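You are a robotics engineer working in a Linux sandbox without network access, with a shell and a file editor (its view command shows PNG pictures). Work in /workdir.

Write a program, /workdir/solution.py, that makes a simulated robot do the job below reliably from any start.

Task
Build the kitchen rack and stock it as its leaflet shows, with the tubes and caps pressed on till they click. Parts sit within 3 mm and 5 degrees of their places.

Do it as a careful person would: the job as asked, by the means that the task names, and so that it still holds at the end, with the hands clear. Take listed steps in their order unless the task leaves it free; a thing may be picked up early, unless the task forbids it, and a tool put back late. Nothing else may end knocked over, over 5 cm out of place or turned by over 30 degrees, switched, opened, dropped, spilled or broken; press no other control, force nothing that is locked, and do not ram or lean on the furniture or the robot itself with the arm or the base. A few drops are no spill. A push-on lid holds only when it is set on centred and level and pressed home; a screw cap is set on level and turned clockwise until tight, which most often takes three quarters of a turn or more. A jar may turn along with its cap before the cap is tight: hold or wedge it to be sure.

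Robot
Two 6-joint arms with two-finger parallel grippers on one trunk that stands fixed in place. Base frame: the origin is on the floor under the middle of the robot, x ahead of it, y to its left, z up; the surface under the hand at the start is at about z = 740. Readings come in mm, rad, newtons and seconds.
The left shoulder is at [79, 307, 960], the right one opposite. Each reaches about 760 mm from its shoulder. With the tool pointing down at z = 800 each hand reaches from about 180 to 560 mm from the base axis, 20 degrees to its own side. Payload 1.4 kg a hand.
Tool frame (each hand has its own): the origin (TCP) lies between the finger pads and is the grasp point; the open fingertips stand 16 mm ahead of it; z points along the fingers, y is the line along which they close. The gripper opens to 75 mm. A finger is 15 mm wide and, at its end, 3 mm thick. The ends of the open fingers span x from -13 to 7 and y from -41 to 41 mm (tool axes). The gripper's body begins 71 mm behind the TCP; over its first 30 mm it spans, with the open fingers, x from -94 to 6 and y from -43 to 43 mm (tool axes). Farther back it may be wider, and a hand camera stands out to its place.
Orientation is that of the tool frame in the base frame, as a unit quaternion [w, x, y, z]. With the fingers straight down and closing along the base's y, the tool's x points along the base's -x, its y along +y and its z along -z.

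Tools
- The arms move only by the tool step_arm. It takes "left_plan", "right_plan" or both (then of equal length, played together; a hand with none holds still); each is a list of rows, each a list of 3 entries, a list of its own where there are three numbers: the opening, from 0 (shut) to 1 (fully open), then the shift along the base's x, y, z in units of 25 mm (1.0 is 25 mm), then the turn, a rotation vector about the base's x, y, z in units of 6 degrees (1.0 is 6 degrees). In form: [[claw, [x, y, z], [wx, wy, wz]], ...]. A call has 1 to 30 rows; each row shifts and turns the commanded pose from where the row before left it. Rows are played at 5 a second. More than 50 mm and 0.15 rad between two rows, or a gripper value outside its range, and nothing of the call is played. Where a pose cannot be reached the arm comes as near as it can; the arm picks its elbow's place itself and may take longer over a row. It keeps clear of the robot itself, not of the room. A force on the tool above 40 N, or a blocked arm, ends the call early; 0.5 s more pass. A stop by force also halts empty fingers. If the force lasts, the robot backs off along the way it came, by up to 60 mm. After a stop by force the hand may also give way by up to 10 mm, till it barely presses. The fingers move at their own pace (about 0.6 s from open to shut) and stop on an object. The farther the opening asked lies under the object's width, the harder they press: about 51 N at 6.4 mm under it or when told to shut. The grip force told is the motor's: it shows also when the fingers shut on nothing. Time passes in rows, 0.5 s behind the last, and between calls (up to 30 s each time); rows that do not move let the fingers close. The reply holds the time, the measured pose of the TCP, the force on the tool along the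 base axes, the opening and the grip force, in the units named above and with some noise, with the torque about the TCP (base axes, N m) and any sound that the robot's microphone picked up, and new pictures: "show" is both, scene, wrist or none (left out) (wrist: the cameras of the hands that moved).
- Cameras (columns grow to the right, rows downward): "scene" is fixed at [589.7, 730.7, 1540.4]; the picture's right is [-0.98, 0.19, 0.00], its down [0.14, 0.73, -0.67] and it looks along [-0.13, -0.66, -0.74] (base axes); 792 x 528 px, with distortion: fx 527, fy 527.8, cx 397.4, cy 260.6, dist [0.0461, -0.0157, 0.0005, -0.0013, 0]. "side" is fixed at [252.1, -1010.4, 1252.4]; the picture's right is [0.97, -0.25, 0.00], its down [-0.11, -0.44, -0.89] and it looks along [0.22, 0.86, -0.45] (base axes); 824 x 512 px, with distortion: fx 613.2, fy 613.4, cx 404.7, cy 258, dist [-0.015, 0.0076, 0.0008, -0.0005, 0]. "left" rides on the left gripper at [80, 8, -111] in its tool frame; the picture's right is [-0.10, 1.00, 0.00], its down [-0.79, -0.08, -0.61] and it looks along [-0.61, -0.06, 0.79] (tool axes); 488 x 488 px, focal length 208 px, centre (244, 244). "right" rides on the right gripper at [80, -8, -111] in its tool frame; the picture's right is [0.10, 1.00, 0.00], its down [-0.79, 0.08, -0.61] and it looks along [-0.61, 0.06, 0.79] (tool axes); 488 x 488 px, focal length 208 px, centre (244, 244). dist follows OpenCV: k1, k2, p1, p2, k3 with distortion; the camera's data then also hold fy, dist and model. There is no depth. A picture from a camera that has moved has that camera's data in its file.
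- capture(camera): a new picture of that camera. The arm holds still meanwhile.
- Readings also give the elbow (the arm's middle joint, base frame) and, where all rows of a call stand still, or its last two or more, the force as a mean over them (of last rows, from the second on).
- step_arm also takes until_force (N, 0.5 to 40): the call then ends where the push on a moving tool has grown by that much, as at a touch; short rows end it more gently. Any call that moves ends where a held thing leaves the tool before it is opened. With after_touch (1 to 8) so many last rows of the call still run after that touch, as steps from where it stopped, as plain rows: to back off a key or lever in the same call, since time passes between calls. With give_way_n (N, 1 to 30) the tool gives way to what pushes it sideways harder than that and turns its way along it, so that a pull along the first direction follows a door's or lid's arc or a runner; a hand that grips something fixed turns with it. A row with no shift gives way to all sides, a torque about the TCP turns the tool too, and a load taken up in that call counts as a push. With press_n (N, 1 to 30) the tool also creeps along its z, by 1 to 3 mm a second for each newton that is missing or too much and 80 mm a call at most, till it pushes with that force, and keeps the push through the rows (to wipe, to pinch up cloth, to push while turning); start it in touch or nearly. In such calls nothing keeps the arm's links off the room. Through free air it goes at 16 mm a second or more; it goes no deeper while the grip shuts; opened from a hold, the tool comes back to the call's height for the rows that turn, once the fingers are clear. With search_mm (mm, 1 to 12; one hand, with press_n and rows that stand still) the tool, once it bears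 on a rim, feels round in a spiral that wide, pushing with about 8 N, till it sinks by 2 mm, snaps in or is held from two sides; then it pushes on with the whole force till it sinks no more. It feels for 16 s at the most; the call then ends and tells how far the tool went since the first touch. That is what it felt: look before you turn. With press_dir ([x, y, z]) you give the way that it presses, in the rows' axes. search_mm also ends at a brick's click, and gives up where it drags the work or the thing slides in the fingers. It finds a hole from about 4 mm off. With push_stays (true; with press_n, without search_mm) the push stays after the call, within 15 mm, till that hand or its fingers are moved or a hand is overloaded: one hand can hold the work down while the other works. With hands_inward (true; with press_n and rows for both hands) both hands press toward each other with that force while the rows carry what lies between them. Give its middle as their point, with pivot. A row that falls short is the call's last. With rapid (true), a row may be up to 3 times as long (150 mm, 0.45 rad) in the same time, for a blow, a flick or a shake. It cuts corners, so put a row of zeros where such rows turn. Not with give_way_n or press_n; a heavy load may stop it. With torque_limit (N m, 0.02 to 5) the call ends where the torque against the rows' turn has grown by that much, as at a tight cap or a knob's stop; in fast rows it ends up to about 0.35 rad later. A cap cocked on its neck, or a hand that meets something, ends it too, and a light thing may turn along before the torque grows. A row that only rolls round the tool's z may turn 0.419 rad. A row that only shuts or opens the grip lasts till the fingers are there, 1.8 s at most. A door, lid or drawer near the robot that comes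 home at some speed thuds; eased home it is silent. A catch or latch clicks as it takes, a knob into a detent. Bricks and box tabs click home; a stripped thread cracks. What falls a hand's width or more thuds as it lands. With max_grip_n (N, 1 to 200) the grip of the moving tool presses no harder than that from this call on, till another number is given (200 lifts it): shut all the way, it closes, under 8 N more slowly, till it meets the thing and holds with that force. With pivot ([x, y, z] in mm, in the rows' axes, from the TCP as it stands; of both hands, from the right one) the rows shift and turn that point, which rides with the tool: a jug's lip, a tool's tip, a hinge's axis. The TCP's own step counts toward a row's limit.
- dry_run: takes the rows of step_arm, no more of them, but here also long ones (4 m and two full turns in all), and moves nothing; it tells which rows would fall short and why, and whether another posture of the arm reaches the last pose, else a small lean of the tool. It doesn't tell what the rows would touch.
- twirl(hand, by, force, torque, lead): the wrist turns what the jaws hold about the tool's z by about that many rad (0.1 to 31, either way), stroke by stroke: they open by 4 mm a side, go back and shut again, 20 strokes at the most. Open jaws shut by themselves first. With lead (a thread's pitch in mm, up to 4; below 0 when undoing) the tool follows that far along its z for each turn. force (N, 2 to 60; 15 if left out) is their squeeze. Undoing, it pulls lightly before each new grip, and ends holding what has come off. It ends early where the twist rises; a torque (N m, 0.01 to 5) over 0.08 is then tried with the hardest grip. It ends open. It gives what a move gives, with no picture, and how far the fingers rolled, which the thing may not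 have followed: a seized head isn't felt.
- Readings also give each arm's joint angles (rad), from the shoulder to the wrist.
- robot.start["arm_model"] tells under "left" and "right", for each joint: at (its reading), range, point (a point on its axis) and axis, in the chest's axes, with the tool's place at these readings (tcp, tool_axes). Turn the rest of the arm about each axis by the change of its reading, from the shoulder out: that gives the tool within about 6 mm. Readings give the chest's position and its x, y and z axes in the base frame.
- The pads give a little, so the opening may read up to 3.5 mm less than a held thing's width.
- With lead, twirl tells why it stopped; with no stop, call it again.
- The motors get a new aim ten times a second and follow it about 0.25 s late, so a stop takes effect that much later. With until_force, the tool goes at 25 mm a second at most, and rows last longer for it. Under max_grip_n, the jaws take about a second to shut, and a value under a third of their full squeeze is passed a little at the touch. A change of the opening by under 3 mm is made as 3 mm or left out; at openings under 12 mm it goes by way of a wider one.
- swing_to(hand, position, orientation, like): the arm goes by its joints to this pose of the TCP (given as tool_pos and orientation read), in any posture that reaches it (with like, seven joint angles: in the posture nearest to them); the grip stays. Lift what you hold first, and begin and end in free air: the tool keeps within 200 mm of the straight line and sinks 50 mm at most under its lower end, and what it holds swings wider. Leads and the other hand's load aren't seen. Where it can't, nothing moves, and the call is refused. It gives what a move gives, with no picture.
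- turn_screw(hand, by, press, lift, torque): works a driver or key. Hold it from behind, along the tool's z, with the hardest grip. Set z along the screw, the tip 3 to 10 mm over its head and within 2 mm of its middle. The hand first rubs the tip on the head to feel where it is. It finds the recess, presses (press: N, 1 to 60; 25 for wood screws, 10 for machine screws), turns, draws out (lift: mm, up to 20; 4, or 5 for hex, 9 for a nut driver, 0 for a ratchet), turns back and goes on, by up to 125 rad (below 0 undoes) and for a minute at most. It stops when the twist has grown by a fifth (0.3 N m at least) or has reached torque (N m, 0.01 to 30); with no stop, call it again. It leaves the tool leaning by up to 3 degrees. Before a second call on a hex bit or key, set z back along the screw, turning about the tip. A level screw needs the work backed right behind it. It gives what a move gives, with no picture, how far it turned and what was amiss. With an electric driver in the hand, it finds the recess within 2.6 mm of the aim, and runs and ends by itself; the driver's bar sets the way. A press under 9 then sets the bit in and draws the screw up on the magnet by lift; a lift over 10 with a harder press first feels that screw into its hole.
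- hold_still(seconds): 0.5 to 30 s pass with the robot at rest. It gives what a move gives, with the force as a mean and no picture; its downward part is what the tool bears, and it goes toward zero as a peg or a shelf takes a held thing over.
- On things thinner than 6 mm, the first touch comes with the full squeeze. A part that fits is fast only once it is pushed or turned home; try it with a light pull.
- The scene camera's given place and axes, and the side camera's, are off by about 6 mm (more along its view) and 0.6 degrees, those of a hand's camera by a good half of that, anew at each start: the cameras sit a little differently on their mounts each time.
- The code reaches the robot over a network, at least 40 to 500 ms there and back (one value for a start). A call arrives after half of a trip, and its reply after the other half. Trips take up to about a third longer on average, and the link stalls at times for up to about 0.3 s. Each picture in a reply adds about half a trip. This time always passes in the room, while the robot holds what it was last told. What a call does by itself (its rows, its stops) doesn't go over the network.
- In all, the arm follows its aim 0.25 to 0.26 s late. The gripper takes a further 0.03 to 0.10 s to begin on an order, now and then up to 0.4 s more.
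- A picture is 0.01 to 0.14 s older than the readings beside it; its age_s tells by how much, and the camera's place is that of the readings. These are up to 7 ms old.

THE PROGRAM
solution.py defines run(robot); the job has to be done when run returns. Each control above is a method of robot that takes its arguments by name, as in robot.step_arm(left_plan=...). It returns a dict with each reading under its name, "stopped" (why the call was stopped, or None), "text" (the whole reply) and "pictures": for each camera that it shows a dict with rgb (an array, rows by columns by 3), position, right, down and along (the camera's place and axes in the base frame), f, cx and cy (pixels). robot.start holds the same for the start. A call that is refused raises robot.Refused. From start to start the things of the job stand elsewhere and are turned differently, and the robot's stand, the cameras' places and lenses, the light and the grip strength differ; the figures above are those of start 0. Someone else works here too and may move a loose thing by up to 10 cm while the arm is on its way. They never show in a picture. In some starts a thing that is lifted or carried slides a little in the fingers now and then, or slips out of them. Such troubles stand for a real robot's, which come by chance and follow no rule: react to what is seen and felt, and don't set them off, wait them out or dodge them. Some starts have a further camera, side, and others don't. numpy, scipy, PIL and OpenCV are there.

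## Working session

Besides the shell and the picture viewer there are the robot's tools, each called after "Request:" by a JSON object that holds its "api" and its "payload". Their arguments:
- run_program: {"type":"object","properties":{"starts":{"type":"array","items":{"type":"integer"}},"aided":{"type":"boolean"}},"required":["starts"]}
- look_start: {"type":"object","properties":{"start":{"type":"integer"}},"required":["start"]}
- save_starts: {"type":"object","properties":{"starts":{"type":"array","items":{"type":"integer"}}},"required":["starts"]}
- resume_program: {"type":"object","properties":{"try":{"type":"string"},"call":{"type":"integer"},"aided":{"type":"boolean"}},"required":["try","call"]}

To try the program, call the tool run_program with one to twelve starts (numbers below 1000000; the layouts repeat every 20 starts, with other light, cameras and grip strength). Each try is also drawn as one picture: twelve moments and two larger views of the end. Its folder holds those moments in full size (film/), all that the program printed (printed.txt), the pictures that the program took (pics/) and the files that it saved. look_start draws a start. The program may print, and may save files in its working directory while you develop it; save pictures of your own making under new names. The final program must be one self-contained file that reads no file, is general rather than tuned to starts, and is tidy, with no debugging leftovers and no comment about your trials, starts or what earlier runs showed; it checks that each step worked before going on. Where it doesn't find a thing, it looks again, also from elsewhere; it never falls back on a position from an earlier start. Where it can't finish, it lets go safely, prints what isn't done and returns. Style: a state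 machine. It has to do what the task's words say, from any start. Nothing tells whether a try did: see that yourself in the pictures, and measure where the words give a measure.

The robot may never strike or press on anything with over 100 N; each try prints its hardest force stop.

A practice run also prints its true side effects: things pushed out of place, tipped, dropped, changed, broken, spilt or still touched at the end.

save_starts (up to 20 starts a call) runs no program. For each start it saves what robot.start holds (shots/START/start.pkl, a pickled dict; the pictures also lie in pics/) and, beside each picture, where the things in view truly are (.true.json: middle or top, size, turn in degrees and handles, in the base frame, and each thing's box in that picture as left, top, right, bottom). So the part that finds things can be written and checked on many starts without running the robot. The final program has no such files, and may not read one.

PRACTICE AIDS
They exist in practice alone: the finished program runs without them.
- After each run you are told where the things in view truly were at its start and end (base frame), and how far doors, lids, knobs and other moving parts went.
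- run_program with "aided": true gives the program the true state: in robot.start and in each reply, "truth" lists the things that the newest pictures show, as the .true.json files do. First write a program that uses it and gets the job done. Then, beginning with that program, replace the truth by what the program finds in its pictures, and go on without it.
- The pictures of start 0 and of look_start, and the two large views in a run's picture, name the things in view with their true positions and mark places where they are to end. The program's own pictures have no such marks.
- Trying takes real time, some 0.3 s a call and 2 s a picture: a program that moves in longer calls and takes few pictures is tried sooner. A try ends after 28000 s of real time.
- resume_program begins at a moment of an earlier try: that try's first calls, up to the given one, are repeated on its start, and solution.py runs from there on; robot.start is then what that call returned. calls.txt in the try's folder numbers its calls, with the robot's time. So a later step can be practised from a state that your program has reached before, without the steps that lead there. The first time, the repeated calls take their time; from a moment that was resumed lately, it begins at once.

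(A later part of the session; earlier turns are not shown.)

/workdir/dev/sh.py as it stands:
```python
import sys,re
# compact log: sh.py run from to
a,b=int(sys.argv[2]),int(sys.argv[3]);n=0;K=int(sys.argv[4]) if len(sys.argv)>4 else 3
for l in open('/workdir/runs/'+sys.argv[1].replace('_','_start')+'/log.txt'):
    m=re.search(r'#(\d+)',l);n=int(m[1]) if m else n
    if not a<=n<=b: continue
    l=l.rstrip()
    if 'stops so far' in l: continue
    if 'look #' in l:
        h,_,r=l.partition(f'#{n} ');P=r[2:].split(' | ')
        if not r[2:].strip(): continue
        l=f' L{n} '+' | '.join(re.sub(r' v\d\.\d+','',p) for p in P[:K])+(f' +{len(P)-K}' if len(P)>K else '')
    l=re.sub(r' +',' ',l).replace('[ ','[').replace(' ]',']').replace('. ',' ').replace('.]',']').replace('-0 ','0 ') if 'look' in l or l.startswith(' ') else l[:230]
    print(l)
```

Request:
{"api": "run_program", "payload": {"starts": [61,63,64,67,68,69,70,71,72,74,75,76], "aided": true}}

```text
start 61: the program ran to its end; ended at 1376 s after 762 calls; force stops 0; side effects: none; picture: runs/032_start61/film.png
truly, at the start (base frame, mm): rack base middle [551.0, 110.0, 757.0], turned -90.0 degrees; rack shelf middle [657.0, 457.0, 762.0], turned -88.0 degrees; rack shelf middle [675.0, -260.0, 762.0], turned 120.0 degrees; food bag box middle [485.0, 389.0, 765.0], turned -86.0 degrees; glove box middle [477.0, -179.0, 758.0], turned 110.0 degrees; baking paper box middle [696.0, 157.0, 760.0], turned -88.0 degrees; long tube middle [536.0, 551.0, 751.0], turned -161.0 degrees; short tube middle [488.0, 260.0, 751.0], turned 12.0 degrees; corner cap middle [395.0, 420.0, 750.0], turned -44.0 degrees; long tube middle [341.0, 151.0, 751.0], turned 105.0 degrees; short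 tube middle [318.0, -1.0, 751.0], turned -122.0 degrees; corner cap middle [399.0, 294.0, 750.0], turned -87.0 degrees; long tube middle [295.0, 276.0, 751.0], turned -98.0 degrees; short tube middle [348.0, -152.0, 751.0], turned -55.0 degrees; corner cap middle [385.0, -39.0, 750.0], turned 73.0 degrees; long tube middle [372.0, 534.0, 751.0], turned 33.0 degrees
truly, at the end (base frame, mm): rack base middle [376.0, 81.0, 757.0], turned 179.0 degrees; rack shelf middle [377.0, 81.0, 856.0], turned 179.0 degrees; rack shelf middle [377.0, 81.0, 934.0], turned 179.0 degrees; food bag box middle [376.0, 82.0, 772.0], turned 179.0 degrees; glove box middle [377.0, 83.0, 868.0], turned -1.0 degrees; baking paper box middle [377.0, 81.0, 948.0], turned -1.0 degrees; long tube middle [279.0, 28.0, 804.0], turned 41.0 degrees; short tube middle [474.0, 135.0, 894.0], turned 83.0 degrees; corner cap middle [282.0, 140.0, 953.0], turned -21.0 degrees; long tube middle [471.0, 23.0, 804.0], turned 39.0 degrees; short tube middle [471.0, 23.0, 894.0], turned -131.0 degrees; corner cap middle [474.0, 135.0, 953.0], turned -32.0 degrees; long tube middle [474.0, 135.0, 804.0], turned -145.0 degrees; short tube middle [279.0, 28.0, 894.0], turned -49.0 degrees; corner cap middle [471.0, 23.0, 953.0], turned -13.0 degrees; long tube middle [282.0, 140.0, 804.0], turned 72.0 degrees
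take: things have moved around the long tube
take: things have moved around the long tube
The rack is built and stocked.
END t 1375.9 calls 762 cpu 94

start 63: the program ran to its end; ended at 1799 s after 933 calls; force stops 0; side effects: none; picture: runs/032_start63/film.png
truly, at the start (base frame, mm): rack base middle [614.0, 82.0, 757.0], turned 87.0 degrees; rack shelf middle [702.0, 365.0, 762.0], turned -95.0 degrees; rack shelf middle [563.0, -223.0, 762.0], turned -84.0 degrees; food bag box middle [563.0, 321.0, 765.0], turned -90.0 degrees; glove box middle [365.0, -400.0, 758.0], turned -8.0 degrees; baking paper box middle [760.0, -31.0, 760.0], turned -89.0 degrees; long tube middle [423.0, 149.0, 751.0], turned -110.0 degrees; short tube middle [366.0, 28.0, 751.0], turned 64.0 degrees; corner cap middle [327.0, 316.0, 750.0], turned -122.0 degrees; long tube middle [458.0, 371.0, 751.0], turned 97.0 degrees; short tube middle [461.0, 5.0, 751.0], turned -119.0 degrees; corner cap middle [464.0, 223.0, 750.0], turned 162.0 degrees; long tube middle [576.0, 493.0, 751.0], turned 174.0 degrees; short tube middle [497.0, -82.0, 751.0], turned 25.0 degrees; corner cap middle [491.0, 280.0, 750.0], turned 120.0 degrees; long tube middle [406.0, 285.0, 751.0], turned -100.0 degrees
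truly, at the end (base frame, mm): rack base middle [344.0, -138.0, 757.0], turned 90.0 degrees; rack shelf middle [344.0, -138.0, 856.0], turned -90.0 degrees; rack shelf middle [344.0, -138.0, 934.0], turned -90.0 degrees; food bag box middle [344.0, -137.0, 772.0], turned 90.0 degrees; glove box middle [343.0, -138.0, 868.0], turned 90.0 degrees; baking paper box middle [760.0, -31.0, 760.0], turned -89.0 degrees; long tube middle [287.0, -233.0, 804.0], turned 53.0 degrees; short tube middle [288.0, -41.0, 894.0], turned 66.0 degrees; corner cap middle [289.0, -41.0, 953.0], turned 87.0 degrees; long tube middle [401.0, -42.0, 804.0], turned 52.0 degrees; short tube middle [400.0, -42.0, 894.0], turned -65.0 degrees; corner cap middle [399.0, -234.0, 953.0], turned 158.0 degrees; long tube middle [399.0, -234.0, 804.0], turned 153.0 degrees; short tube middle [287.0, -233.0, 894.0], turned -117.0 degrees; corner cap middle [287.0, -233.0, 953.0], turned 62.0 degrees; long tube middle [289.0, -41.0, 804.0], turned 67.0 degrees
choose: no way to bring a yellow box
choose: no way to bring a yellow box
choose: no way to bring a yellow box
choose: no way to bring a yellow box
choose: no way to bring a yellow box
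choose: no way to bring a yellow box
Not done: 1 x yellow box
END t 1799.0 calls 933 cpu 149

start 64: the program ran to its end; ended at 1263 s after 720 calls; force stops 0; side effects: none; picture: runs/032_start64/film.png
truly, at the start (base frame, mm): rack base middle [551.0, -40.0, 757.0], turned -90.0 degrees; rack shelf middle [666.0, 254.0, 762.0], turned -92.0 degrees; rack shelf middle [649.0, -392.0, 762.0], turned -82.0 degrees; food bag box middle [504.0, 200.0, 765.0], turned -93.0 degrees; glove box middle [378.0, -494.0, 758.0], turned 50.0 degrees; baking paper box middle [686.0, -150.0, 760.0], turned -92.0 degrees; long tube middle [406.0, 94.0, 751.0], turned -34.0 degrees; short tube middle [424.0, -115.0, 751.0], turned -3.0 degrees; corner cap middle [429.0, 198.0, 750.0], turned 6.0 degrees; long tube middle [497.0, 379.0, 751.0], turned -158.0 degrees; short tube middle [390.0, -19.0, 751.0], turned 83.0 degrees; corner cap middle [325.0, -134.0, 750.0], turned 114.0 degrees; long tube middle [320.0, 273.0, 751.0], turned 159.0 degrees; short tube middle [524.0, -284.0, 751.0], turned 0.0 degrees; corner cap middle [411.0, -298.0, 750.0], turned -142.0 degrees; long tube middle [362.0, 141.0, 751.0], turned -12.0 degrees
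truly, at the end (base frame, mm): rack base middle [375.0, -69.0, 757.0], turned 179.0 degrees; rack shelf middle [375.0, -69.0, 856.0], turned 179.0 degrees; rack shelf middle [375.0, -69.0, 934.0], turned -1.0 degrees; food bag box middle [375.0, -69.0, 772.0], turned 178.0 degrees; glove box middle [375.0, -69.0, 868.0], turned -2.0 degrees; baking paper box middle [375.0, -67.0, 948.0], turned 179.0 degrees; long tube middle [472.0, -15.0, 804.0], turned 143.0 degrees; short tube middle [278.0, -123.0, 894.0], turned -75.0 degrees; corner cap middle [280.0, -10.0, 953.0], turned 45.0 degrees; long tube middle [278.0, -123.0, 804.0], turned 36.0 degrees; short tube middle [470.0, -127.0, 894.0], turned -72.0 degrees; corner cap middle [278.0, -122.0, 953.0], turned -121.0 degrees; long tube middle [280.0, -11.0, 804.0], turned 59.0 degrees; short tube middle [280.0, -11.0, 894.0], turned -37.0 degrees; corner cap middle [472.0, -15.0, 953.0], turned -82.0 degrees; long tube middle [469.0, -127.0, 804.0], turned 131.0 degrees
take: things have moved around the cap
take: things have moved around the short tube
The rack is built and stocked.
END t 1262.9 calls 720 cpu 83

start 67: the program ran to its end; ended at 1216 s after 724 calls; force stops 0; side effects: none; picture: runs/032_start67/film.png
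truly, at the start (base frame, mm): rack base middle [569.0, 89.0, 757.0], turned -90.0 degrees; rack shelf middle [616.0, 491.0, 762.0], turned 157.0 degrees; rack shelf middle [678.0, -292.0, 762.0], turned 68.0 degrees; food bag box middle [296.0, 281.0, 765.0], turned 84.0 degrees; glove box middle [521.0, -165.0, 758.0], turned -90.0 degrees; baking paper box middle [707.0, 175.0, 760.0], turned -92.0 degrees; long tube middle [318.0, 85.0, 751.0], turned 112.0 degrees; short tube middle [438.0, -75.0, 751.0], turned 82.0 degrees; corner cap middle [651.0, 326.0, 750.0], turned -55.0 degrees; long tube middle [406.0, 229.0, 751.0], turned -142.0 degrees; short tube middle [337.0, 16.0, 751.0], turned -89.0 degrees; corner cap middle [356.0, -151.0, 750.0], turned 68.0 degrees; long tube middle [549.0, 318.0, 751.0], turned -9.0 degrees; short tube middle [258.0, -137.0, 751.0], turned -118.0 degrees; corner cap middle [373.0, -313.0, 750.0], turned -147.0 degrees; long tube middle [365.0, 538.0, 751.0], turned 86.0 degrees
truly, at the end (base frame, mm): rack base middle [368.0, 87.0, 757.0], turned -1.0 degrees; rack shelf middle [367.0, 87.0, 856.0], turned -1.0 degrees; rack shelf middle [367.0, 87.0, 934.0], turned 179.0 degrees; food bag box middle [369.0, 86.0, 772.0], turned 179.0 degrees; glove box middle [367.0, 87.0, 868.0], turned 179.0 degrees; baking paper box middle [366.0, 88.0, 948.0], turned -1.0 degrees; long tube middle [463.0, 29.0, 804.0], turned 131.0 degrees; short tube middle [462.0, 30.0, 894.0], turned -145.0 degrees; corner cap middle [464.0, 142.0, 953.0], turned -148.0 degrees; long tube middle [272.0, 144.0, 804.0], turned 52.0 degrees; short tube middle [464.0, 142.0, 894.0], turned 71.0 degrees; corner cap middle [462.0, 30.0, 953.0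], turned 43.0 degrees; long tube middle [271.0, 32.0, 804.0], turned 34.0 degrees; short tube middle [270.0, 33.0, 894.0], turned -62.0 degrees; corner cap middle [270.0, 33.0, 953.0], turned -42.0 degrees; long tube middle [464.0, 141.0, 804.0], turned 97.0 degrees
The rack is built and stocked.
END t 1215.5 calls 724 cpu 82

start 68: the program ran to its end; ended at 1612 s after 797 calls; force stops 0; side effects: none; picture: runs/032_start68/film.png
truly, at the start (base frame, mm): rack base middle [522.0, 2.0, 757.0], turned -88.0 degrees; rack shelf middle [767.0, 319.0, 762.0], turned 0.0 degrees; rack shelf middle [682.0, -367.0, 762.0], turned 91.0 degrees; food bag box middle [460.0, 177.0, 765.0], turned 176.0 degrees; glove box middle [490.0, -200.0, 758.0], turned -24.0 degrees; baking paper box middle [668.0, 132.0, 760.0], turned 75.0 degrees; long tube middle [619.0, 382.0, 751.0], turned 138.0 degrees; short tube middle [304.0, 136.0, 751.0], turned -109.0 degrees; corner cap middle [445.0, 380.0, 750.0], turned 59.0 degrees; long tube middle [491.0, 314.0, 751.0], turned -120.0 degrees; short tube middle [366.0, -97.0, 751.0], turned -76.0 degrees; corner cap middle [359.0, 61.0, 750.0], turned 94.0 degrees; long tube middle [516.0, 466.0, 751.0], turned 30.0 degrees; short tube middle [412.0, -304.0, 751.0], turned -58.0 degrees; corner cap middle [563.0, 243.0, 750.0], turned 119.0 degrees; long tube middle [278.0, 225.0, 751.0], turned 121.0 degrees
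truly, at the end (base frame, mm): rack base middle [373.0, 20.0, 757.0], turned 179.0 degrees; rack shelf middle [373.0, 21.0, 856.0], turned -1.0 degrees; rack shelf middle [373.0, 21.0, 934.0], turned 179.0 degrees; food bag box middle [373.0, 21.0, 772.0], turned 179.0 degrees; glove box middle [374.0, 21.0, 868.0], turned -1.0 degrees; baking paper box middle [373.0, 22.0, 948.0], turned 0.0 degrees; long tube middle [278.0, 78.0, 804.0], turned 108.0 degrees; short tube middle [470.0, 76.0, 894.0], turned -36.0 degrees; corner cap middle [276.0, -34.0, 953.0], turned -32.0 degrees; long tube middle [276.0, -34.0, 804.0], turned 47.0 degrees; short tube middle [468.0, -36.0, 894.0], turned 107.0 degrees; corner cap middle [468.0, -36.0, 953.0], turned 136.0 degrees; long tube middle [470.0, 75.0, 804.0], turned -133.0 degrees; short tube middle [276.0, -34.0, 894.0], turned -72.0 degrees; corner cap middle [470.0, 76.0, 953.0], turned 42.0 degrees; long tube middle [468.0, -37.0, 804.0], turned 71.0 degrees
bring: the base slipped out
take: things have moved around the short tube
bring: the blue box slipped out
choose: not found: blue box
The rack is built and stocked.
END t 1612.0 calls 797 cpu 110

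start 69: the program ran to its end; ended at 1246 s after 743 calls; force stops 0; side effects: none; picture: runs/032_start69/film.png
truly, at the start (base frame, mm): rack base middle [551.0, 110.0, 757.0], turned -90.0 degrees; rack shelf middle [688.0, 509.0, 762.0], turned -10.0 degrees; rack shelf middle [662.0, -160.0, 762.0], turned -87.0 degrees; food bag box middle [487.0, 489.0, 765.0], turned -85.0 degrees; glove box middle [333.0, 38.0, 758.0], turned -2.0 degrees; baking paper box middle [689.0, 132.0, 760.0], turned 100.0 degrees; long tube middle [244.0, 342.0, 751.0], turned -140.0 degrees; short tube middle [446.0, -218.0, 751.0], turned -107.0 degrees; corner cap middle [620.0, 373.0, 750.0], turned -171.0 degrees; long tube middle [379.0, 355.0, 751.0], turned 177.0 degrees; short tube middle [344.0, 190.0, 751.0], turned 92.0 degrees; corner cap middle [523.0, -81.0, 750.0], turned -121.0 degrees; long tube middle [226.0, 402.0, 751.0], turned 57.0 degrees; short tube middle [422.0, -298.0, 751.0], turned 43.0 degrees; corner cap middle [303.0, -40.0, 750.0], turned -55.0 degrees; long tube middle [259.0, 140.0, 751.0], turned -141.0 degrees
truly, at the end (base frame, mm): rack base middle [394.0, 103.0, 757.0], turned -91.0 degrees; rack shelf middle [394.0, 103.0, 856.0], turned -91.0 degrees; rack shelf middle [395.0, 103.0, 934.0], turned -91.0 degrees; food bag box middle [395.0, 102.0, 772.0], turned 90.0 degrees; glove box middle [394.0, 103.0, 868.0], turned 90.0 degrees; baking paper box middle [396.0, 103.0, 948.0], turned 90.0 degrees; long tube middle [339.0, 200.0, 804.0], turned 116.0 degrees; short tube middle [449.0, 6.0, 894.0], turned -79.0 degrees; corner cap middle [340.0, 200.0, 953.0], turned -140.0 degrees; long tube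 middle [451.0, 199.0, 804.0], turned 90.0 degrees; short tube middle [339.0, 199.0, 894.0], turned 115.0 degrees; corner cap middle [450.0, 7.0, 953.0], turned -80.0 degrees; long tube middle [337.0, 8.0, 804.0], turned 51.0 degrees; short tube middle [337.0, 7.0, 894.0], turned -67.0 degrees; corner cap middle [338.0, 8.0, 953.0], turned -12.0 degrees; long tube middle [449.0, 7.0, 804.0], turned 66.0 degrees
The rack is built and stocked.
END t 1246.0 calls 743 cpu 80

start 70: the program ran to its end; ended at 2143 s after 1115 calls; force stops 5, the hardest at 42 N; side effects: none; picture: runs/032_start70/film.png
truly, at the start (base frame, mm): rack base middle [534.0, 130.0, 757.0], turned -89.0 degrees; rack shelf middle [660.0, 418.0, 762.0], turned -92.0 degrees; rack shelf middle [745.0, -266.0, 762.0], turned 82.0 degrees; food bag box middle [510.0, 507.0, 765.0], turned -72.0 degrees; glove box middle [261.0, -85.0, 758.0], turned -71.0 degrees; baking paper box middle [691.0, 110.0, 760.0], turned -77.0 degrees; long tube middle [406.0, 180.0, 751.0], turned 15.0 degrees; short tube middle [590.0, -61.0, 751.0], turned -145.0 degrees; corner cap middle [360.0, 65.0, 750.0], turned -151.0 degrees; long tube middle [378.0, 388.0, 751.0], turned 126.0 degrees; short tube middle [480.0, -299.0, 751.0], turned 83.0 degrees; corner cap middle [334.0, 197.0, 750.0], turned 101.0 degrees; long tube middle [380.0, 532.0, 751.0], turned 61.0 degrees; short tube middle [446.0, -36.0, 751.0], turned -109.0 degrees; corner cap middle [672.0, 248.0, 750.0], turned 111.0 degrees; long tube middle [479.0, 320.0, 751.0], turned -31.0 degrees
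truly, at the end (base frame, mm): rack base middle [397.0, -90.0, 757.0], turned -77.0 degrees; rack shelf middle [397.0, -90.0, 856.0], turned 103.0 degrees; rack shelf middle [396.0, -90.0, 934.0], turned 103.0 degrees; food bag box middle [397.0, -90.0, 772.0], turned 103.0 degrees; glove box middle [396.0, -90.0, 868.0], turned 103.0 degrees; baking paper box middle [395.0, -90.0, 948.0], turned -77.0 degrees; long tube middle [430.0, 16.0, 804.0], turned 68.0 degrees; short tube middle [321.0, -9.0, 894.0], turned 57.0 degrees; corner cap middle [363.0, -196.0, 953.0], turned -147.0 degrees; long tube middle [321.0, -9.0, 804.0], turned 67.0 degrees; short tube middle [473.0, -171.0, 894.0], turned 128.0 degrees; corner cap middle [472.0, -171.0, 953.0], turned 56.0 degrees; long tube middle [364.0, -196.0, 804.0], turned 81.0 degrees; short tube middle [430.0, 16.0, 894.0], turned 30.0 degrees; corner cap middle [320.0, -9.0, 953.0], turned 16.0 degrees; long tube middle [473.0, -171.0, 804.0], turned 68.0 degrees
take: the yellow box is out of reach
take: the left arm was stopped on its way
take: the yellow box is out of reach
release: the blue box is off its place
release: the pink box is off its place
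The rack is built and stocked.
END t 2143.2 calls 1115 cpu 265

start 71: the program ran to its end; ended at 1586 s after 777 calls; force stops 0; side effects: none; picture: runs/032_start71/film.png
truly, at the start (base frame, mm): rack base middle [551.0, 110.0, 757.0], turned -90.0 degrees; rack shelf middle [734.0, 478.0, 762.0], turned -160.0 degrees; rack shelf middle [767.0, -222.0, 762.0], turned -172.0 degrees; food bag box middle [480.0, 400.0, 765.0], turned 157.0 degrees; glove box middle [595.0, -183.0, 758.0], turned -90.0 degrees; baking paper box middle [684.0, 74.0, 760.0], turned -89.0 degrees; long tube middle [401.0, 234.0, 751.0], turned 117.0 degrees; short tube middle [493.0, -213.0, 751.0], turned -57.0 degrees; corner cap middle [509.0, -70.0, 750.0], turned -20.0 degrees; long tube middle [299.0, 61.0, 751.0], turned 123.0 degrees; short tube middle [419.0, 81.0, 751.0], turned -116.0 degrees; corner cap middle [526.0, 262.0, 750.0], turned 68.0 degrees; long tube middle [568.0, 543.0, 751.0], turned 2.0 degrees; short tube middle [330.0, -117.0, 751.0], turned 172.0 degrees; corner cap middle [402.0, 12.0, 750.0], turned 146.0 degrees; long tube middle [338.0, 565.0, 751.0], turned 7.0 degrees
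truly, at the end (base frame, mm): rack base middle [349.0, -140.0, 757.0], turned -90.0 degrees; rack shelf middle [349.0, -140.0, 856.0], turned 90.0 degrees; rack shelf middle [349.0, -139.0, 934.0], turned -90.0 degrees; food bag box middle [349.0, -140.0, 772.0], turned 90.0 degrees; glove box middle [349.0, -140.0, 868.0], turned -90.0 degrees; baking paper box middle [349.0, -139.0, 948.0], turned -91.0 degrees; long tube middle [405.0, -44.0, 804.0], turned 65.0 degrees; short tube middle [405.0, -236.0, 894.0], turned -128.0 degrees; corner cap middle [406.0, -44.0, 953.0], turned -85.0 degrees; long tube middle [293.0, -236.0, 804.0], turned 53.0 degrees; short tube middle [405.0, -44.0, 894.0], turned 65.0 degrees; corner cap middle [294.0, -43.0, 953.0], turned -39.0 degrees; long tube middle [293.0, -44.0, 804.0], turned 141.0 degrees; short tube middle [293.0, -43.0, 894.0], turned -81.0 degrees; corner cap middle [292.0, -235.0, 953.0], turned 133.0 degrees; long tube middle [405.0, -236.0, 804.0], turned 92.0 degrees
The rack is built and stocked.
END t 1585.7 calls 777 cpu 89

start 72: the program ran to its end; ended at 3004 s after 1581 calls; force stops 8, the hardest at 46 N; side effects: none; picture: runs/032_start72/film.png
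truly, at the start (base frame, mm): rack base middle [557.0, 42.0, 757.0], turned -93.0 degrees; rack shelf middle [769.0, 348.0, 762.0], turned 176.0 degrees; rack shelf middle [753.0, -378.0, 762.0], turned -95.0 degrees; food bag box middle [561.0, 413.0, 765.0], turned -63.0 degrees; glove box middle [629.0, -166.0, 758.0], turned -30.0 degrees; baking paper box middle [696.0, 16.0, 760.0], turned -87.0 degrees; long tube middle [295.0, 27.0, 751.0], turned -39.0 degrees; short tube middle [506.0, -312.0, 751.0], turned 103.0 degrees; corner cap middle [328.0, 179.0, 750.0], turned 91.0 degrees; long tube middle [487.0, 225.0, 751.0], turned 176.0 degrees; short tube middle [438.0, 131.0, 751.0], turned -154.0 degrees; corner cap middle [672.0, 234.0, 750.0], turned -13.0 degrees; long tube middle [376.0, 280.0, 751.0], turned -60.0 degrees; short tube middle [428.0, -390.0, 751.0], turned -56.0 degrees; corner cap middle [416.0, -281.0, 750.0], turned 9.0 degrees; long tube middle [580.0, 225.0, 751.0], turned 22.0 degrees
truly, at the end (base frame, mm): rack base middle [382.0, 2.0, 757.0], turned 170.0 degrees; rack shelf middle [381.0, 3.0, 856.0], turned 170.0 degrees; rack shelf middle [670.0, 391.0, 762.0], turned -1.0 degrees; food bag box middle [381.0, 2.0, 772.0], turned -10.0 degrees; glove box middle [381.0, 2.0, 868.0], turned -10.0 degrees; baking paper box middle [388.0, 396.0, 760.0], turned 18.0 degrees; long tube middle [466.0, -70.0, 804.0], turned -86.0 degrees; short tube middle [466.0, -70.0, 894.0], turned -82.0 degrees; corner cap middle [766.0, 446.0, 781.0], turned -179.0 degrees; long tube middle [486.0, 40.0, 804.0], turned 85.0 degrees; short tube middle [486.0, 40.0, 894.0], turned -143.0 degrees; corner cap middle [574.0, 448.0,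 781.0], turned -12.0 degrees; long tube middle [297.0, 75.0, 804.0], turned 84.0 degrees; short tube middle [297.0, 75.0, 894.0], turned -49.0 degrees; corner cap middle [416.0, -281.0, 750.0], turned 9.0 degrees; long tube middle [277.0, -35.0, 804.0], turned 32.0 degrees
fit: the cap does not go home
fit: the left hand met something
fit: the left hand met something
fit: the left hand met something
fit: the cap does not go home
recover: the left arm was stopped on its way
Not done: 2 x cap, 1 x yellow box
END t 3003.7 calls 1581 cpu 424

start 74: the program ran to its end; ended at 1312 s after 786 calls; force stops 0; side effects: none; picture: runs/032_start74/film.png
truly, at the start (base frame, mm): rack base middle [551.0, -40.0, 757.0], turned -90.0 degrees; rack shelf middle [656.0, 301.0, 762.0], turned -90.0 degrees; rack shelf middle [623.0, -365.0, 762.0], turned -96.0 degrees; food bag box middle [352.0, 428.0, 765.0], turned -6.0 degrees; glove box middle [398.0, -142.0, 758.0], turned 72.0 degrees; baking paper box middle [712.0, -98.0, 760.0], turned -87.0 degrees; long tube middle [289.0, 230.0, 751.0], turned 146.0 degrees; short tube middle [629.0, -195.0, 751.0], turned -179.0 degrees; corner cap middle [448.0, 120.0, 750.0], turned 93.0 degrees; long tube middle [383.0, 12.0, 751.0], turned -119.0 degrees; short tube middle [466.0, -362.0, 751.0], turned 103.0 degrees; corner cap middle [422.0, 277.0, 750.0], turned -103.0 degrees; long tube middle [416.0, 191.0, 751.0], turned 148.0 degrees; short tube middle [466.0, -282.0, 751.0], turned 136.0 degrees; corner cap middle [716.0, 86.0, 750.0], turned -67.0 degrees; long tube middle [530.0, 201.0, 751.0], turned 174.0 degrees
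truly, at the end (base frame, mm): rack base middle [358.0, -67.0, 757.0], turned -98.0 degrees; rack shelf middle [359.0, -66.0, 856.0], turned -98.0 degrees; rack shelf middle [359.0, -67.0, 934.0], turned -99.0 degrees; food bag box middle [358.0, -69.0, 772.0], turned -99.0 degrees; glove box middle [359.0, -67.0, 868.0], turned 81.0 degrees; baking paper box middle [358.0, -66.0, 948.0], turned -98.0 degrees; long tube middle [317.0, 36.0, 804.0], turned 77.0 degrees; short tube middle [289.0, -153.0, 894.0], turned -84.0 degrees; corner cap middle [400.0, -170.0, 953.0], turned 163.0 degrees; long tube middle [428.0, 20.0, 804.0], turned -49.0 degrees; short tube middle [317.0, 37.0, 894.0], turned -62.0 degrees; corner cap middle [318.0, 37.0, 953.0], turned 128.0 degrees; long tube middle [400.0, -170.0, 804.0], turned -97.0 degrees; short tube middle [428.0, 20.0, 894.0], turned -64.0 degrees; corner cap middle [289.0, -153.0, 953.0], turned -167.0 degrees; long tube middle [289.0, -153.0, 804.0], turned 47.0 degrees
take: things have moved around the pink box
The rack is built and stocked.
END t 1312.0 calls 786 cpu 91

start 75: the program ran to its end; ended at 1458 s after 801 calls; force stops 0; side effects: none; picture: runs/032_start75/film.png
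truly, at the start (base frame, mm): rack base middle [551.0, -40.0, 757.0], turned -90.0 degrees; rack shelf middle [686.0, 338.0, 762.0], turned -70.0 degrees; rack shelf middle [788.0, -370.0, 762.0], turned 8.0 degrees; food bag box middle [435.0, 382.0, 765.0], turned 48.0 degrees; glove box middle [523.0, -231.0, 758.0], turned 15.0 degrees; baking paper box middle [691.0, -95.0, 760.0], turned -92.0 degrees; long tube middle [484.0, 190.0, 751.0], turned 150.0 degrees; short tube middle [261.0, -142.0, 751.0], turned -51.0 degrees; corner cap middle [558.0, 115.0, 750.0], turned -165.0 degrees; long tube middle [237.0, 97.0, 751.0], turned 21.0 degrees; short tube middle [404.0, -119.0, 751.0], turned 15.0 degrees; corner cap middle [281.0, -55.0, 750.0], turned 106.0 degrees; long tube middle [335.0, 31.0, 751.0], turned 167.0 degrees; short tube middle [399.0, -350.0, 751.0], turned 104.0 degrees; corner cap middle [453.0, 115.0, 750.0], turned -143.0 degrees; long tube middle [402.0, 122.0, 751.0], turned 5.0 degrees
truly, at the end (base frame, mm): rack base middle [401.0, -81.0, 757.0], turned -91.0 degrees; rack shelf middle [401.0, -81.0, 856.0], turned -91.0 degrees; rack shelf middle [401.0, -81.0, 934.0], turned 89.0 degrees; food bag box middle [401.0, -81.0, 772.0], turned -91.0 degrees; glove box middle [402.0, -80.0, 868.0], turned 89.0 degrees; baking paper box middle [402.0, -80.0, 948.0], turned -90.0 degrees; long tube middle [458.0, 14.0, 804.0], turned 67.0 degrees; short tube middle [458.0, 14.0, 894.0], turned -82.0 degrees; corner cap middle [344.0, -177.0, 953.0], turned 179.0 degrees; long tube middle [344.0, -176.0, 804.0], turned 58.0 degrees; short tube middle [343.0, -176.0, 894.0], turned -116.0 degrees; corner cap middle [458.0,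 14.0, 953.0], turned 42.0 degrees; long tube middle [456.0, -178.0, 804.0], turned -104.0 degrees; short tube middle [455.0, -178.0, 894.0], turned 137.0 degrees; corner cap middle [346.0, 15.0, 953.0], turned -43.0 degrees; long tube middle [346.0, 16.0, 804.0], turned 77.0 degrees
take: things have moved around the blue box
The rack is built and stocked.
END t 1458.2 calls 801 cpu 91

start 76: the program ran to its end; ended at 2361 s after 1213 calls; force stops 1, the hardest at 49 N; side effects: none; picture: runs/032_start76/film.png
truly, at the start (base frame, mm): rack base middle [546.0, 22.0, 757.0], turned -87.0 degrees; rack shelf middle [685.0, 382.0, 762.0], turned -116.0 degrees; rack shelf middle [738.0, -385.0, 762.0], turned -4.0 degrees; food bag box middle [507.0, 313.0, 765.0], turned -80.0 degrees; glove box middle [498.0, -411.0, 758.0], turned -180.0 degrees; baking paper box middle [684.0, -7.0, 760.0], turned -85.0 degrees; long tube middle [302.0, 114.0, 751.0], turned 126.0 degrees; short tube middle [259.0, -170.0, 751.0], turned 9.0 degrees; corner cap middle [425.0, 338.0, 750.0], turned -91.0 degrees; long tube middle [334.0, 404.0, 751.0], turned -63.0 degrees; short tube middle [330.0, 7.0, 751.0], turned 138.0 degrees; corner cap middle [403.0, 113.0, 750.0], turned 152.0 degrees; long tube middle [693.0, 186.0, 751.0], turned -17.0 degrees; short tube middle [402.0, -196.0, 751.0], turned -158.0 degrees; corner cap middle [391.0, -79.0, 750.0], turned -171.0 degrees; long tube middle [297.0, 185.0, 751.0], turned 85.0 degrees
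truly, at the end (base frame, mm): rack base middle [389.0, -84.0, 757.0], turned -166.0 degrees; rack shelf middle [389.0, -84.0, 856.0], turned -166.0 degrees; rack shelf middle [389.0, -84.0, 934.0], turned 14.0 degrees; food bag box middle [405.0, -64.0, 772.0], turned -167.0 degrees; glove box middle [386.0, -85.0, 868.0], turned -166.0 degrees; baking paper box middle [388.0, -83.0, 948.0], turned 14.0 degrees; long tube middle [283.0, -52.0, 804.0], turned 111.0 degrees; short tube middle [469.0, -7.0, 894.0], turned 172.0 degrees; corner cap middle [282.0, -52.0, 953.0], turned 130.0 degrees; long tube middle [495.0, -116.0, 804.0], turned 85.0 degrees; short tube middle [309.0, -161.0, 894.0], turned -101.0 degrees; corner cap middle [495.0, -115.0, 953.0], turned 121.0 degrees; long tube middle [469.0, -7.0, 804.0], turned 110.0 degrees; short tube middle [283.0, -52.0, 894.0], turned -80.0 degrees; corner cap middle [469.0, -7.0, 953.0], turned -172.0 degrees; long tube middle [309.0, -161.0, 804.0], turned 61.0 degrees
choose: no way to bring a short tube
choose: not found: short tube
choose: no way to bring a short tube
choose: no way to bring a short tube
choose: no way to bring a short tube
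choose: no way to bring a short tube
The rack is built and stocked.
END t 2361.2 calls 1213 cpu 220
```

```bash
cd /workdir; ls; ls runs | tail -15; wc -l src/*; cat dev/tr.sh dev/ev.sh dev/f.sh; cat build.sh
```

```text
build.sh
dev
pics
runs
shots
solution.py
src
start0
031_start60
031_start62
031_start65
032_start61
032_start63
032_start64
032_start67
032_start68
032_start69
032_start70
032_start71
032_start72
032_start74
032_start75
032_start76
   163 src/p1_geometry.py
   248 src/p2_shapes.py
   335 src/p3_vision.py
   188 src/p3z_finding.py
    99 src/p4_arm.py
   109 src/p5_space.py
   181 src/p6_cell.py
   332 src/p6z_scout.py
   173 src/p7_plan.py
   297 src/p7z_planner.py
   227 src/p8_skills.py
   125 src/p9_job.py
  2477 total
#!/bin/bash
# troubles of a batch
for d in /workdir/runs/$1_start*; do echo "--- ${d##*start}: $(awk '{ if (match($0,/#[0-9]+/)) n=substr($0,RSTART,RLENGTH) } /^[a-z_]+: /{printf "%s %s; ", n, $0} /!! .*stopped/{s=$0; sub(/.*hand\): /,"",s); printf "%s [%s]; ", n, substr(s,1,12) substr(s,42,6)} /Traceback/{printf "CRASH "}' $d/log.txt | sed 's/things have moved around the/moved/g')"; done
#!/bin/bash
# events: ev.sh 026_21 [from to]
grep -v 'stops so far\|^  look\|^    #\|== .* \(choose\|bring\|fit\|release\|recover\|find_parts\) $' /workdir/runs/${1/_/_start}/log.txt | awk -v a=${2:-0} -v b=${3:-99999} '{ if (match($0,/#[0-9]+/)) n=substr($0,RSTART+1,RLENGTH-1)+0; if (n>=a && n<=b) print }' | sed -E 's/ +/ /g; s/ t[0-9.]+//; s/ at \[.*(open [0-9./]+).*slack/ \1 sl/; s/\.[0-9]+//g; s/\[ /[/g; s/\.? ?\]/]/g; s/^== //; s/ take / /; s/\. / /g' | grep -v '^ !! #[0-9]* snap$' | cut -c1-150 | head -${4:-45}
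#!/bin/bash
python3 /workdir/dev/sh.py $1 $2 $3 ${4:-2} | sed -E 's/ t[0-9.]+ / /; s/ w[0-9.]+ g[0-9.]+//; s/ s[0-9.]+ \[[^]]*\]\[[^]]*\]//g; s/ lead \[[^]]*\]//' | cut -c1-${5:-170}
#!/bin/bash
cd /workdir; python3 - "$@" <<'P'
import glob,sys
s='\n\n\n'.join(open(f).read().strip('\n') for f in sorted(glob.glob('src/p*.py')))+'\n'
if 'dev' in sys.argv: s+=open('dev/trace.py').read()
compile(s,'s','exec');open('solution.py','w').write(s);print(len(s.split('\n')),'lines')
P
```

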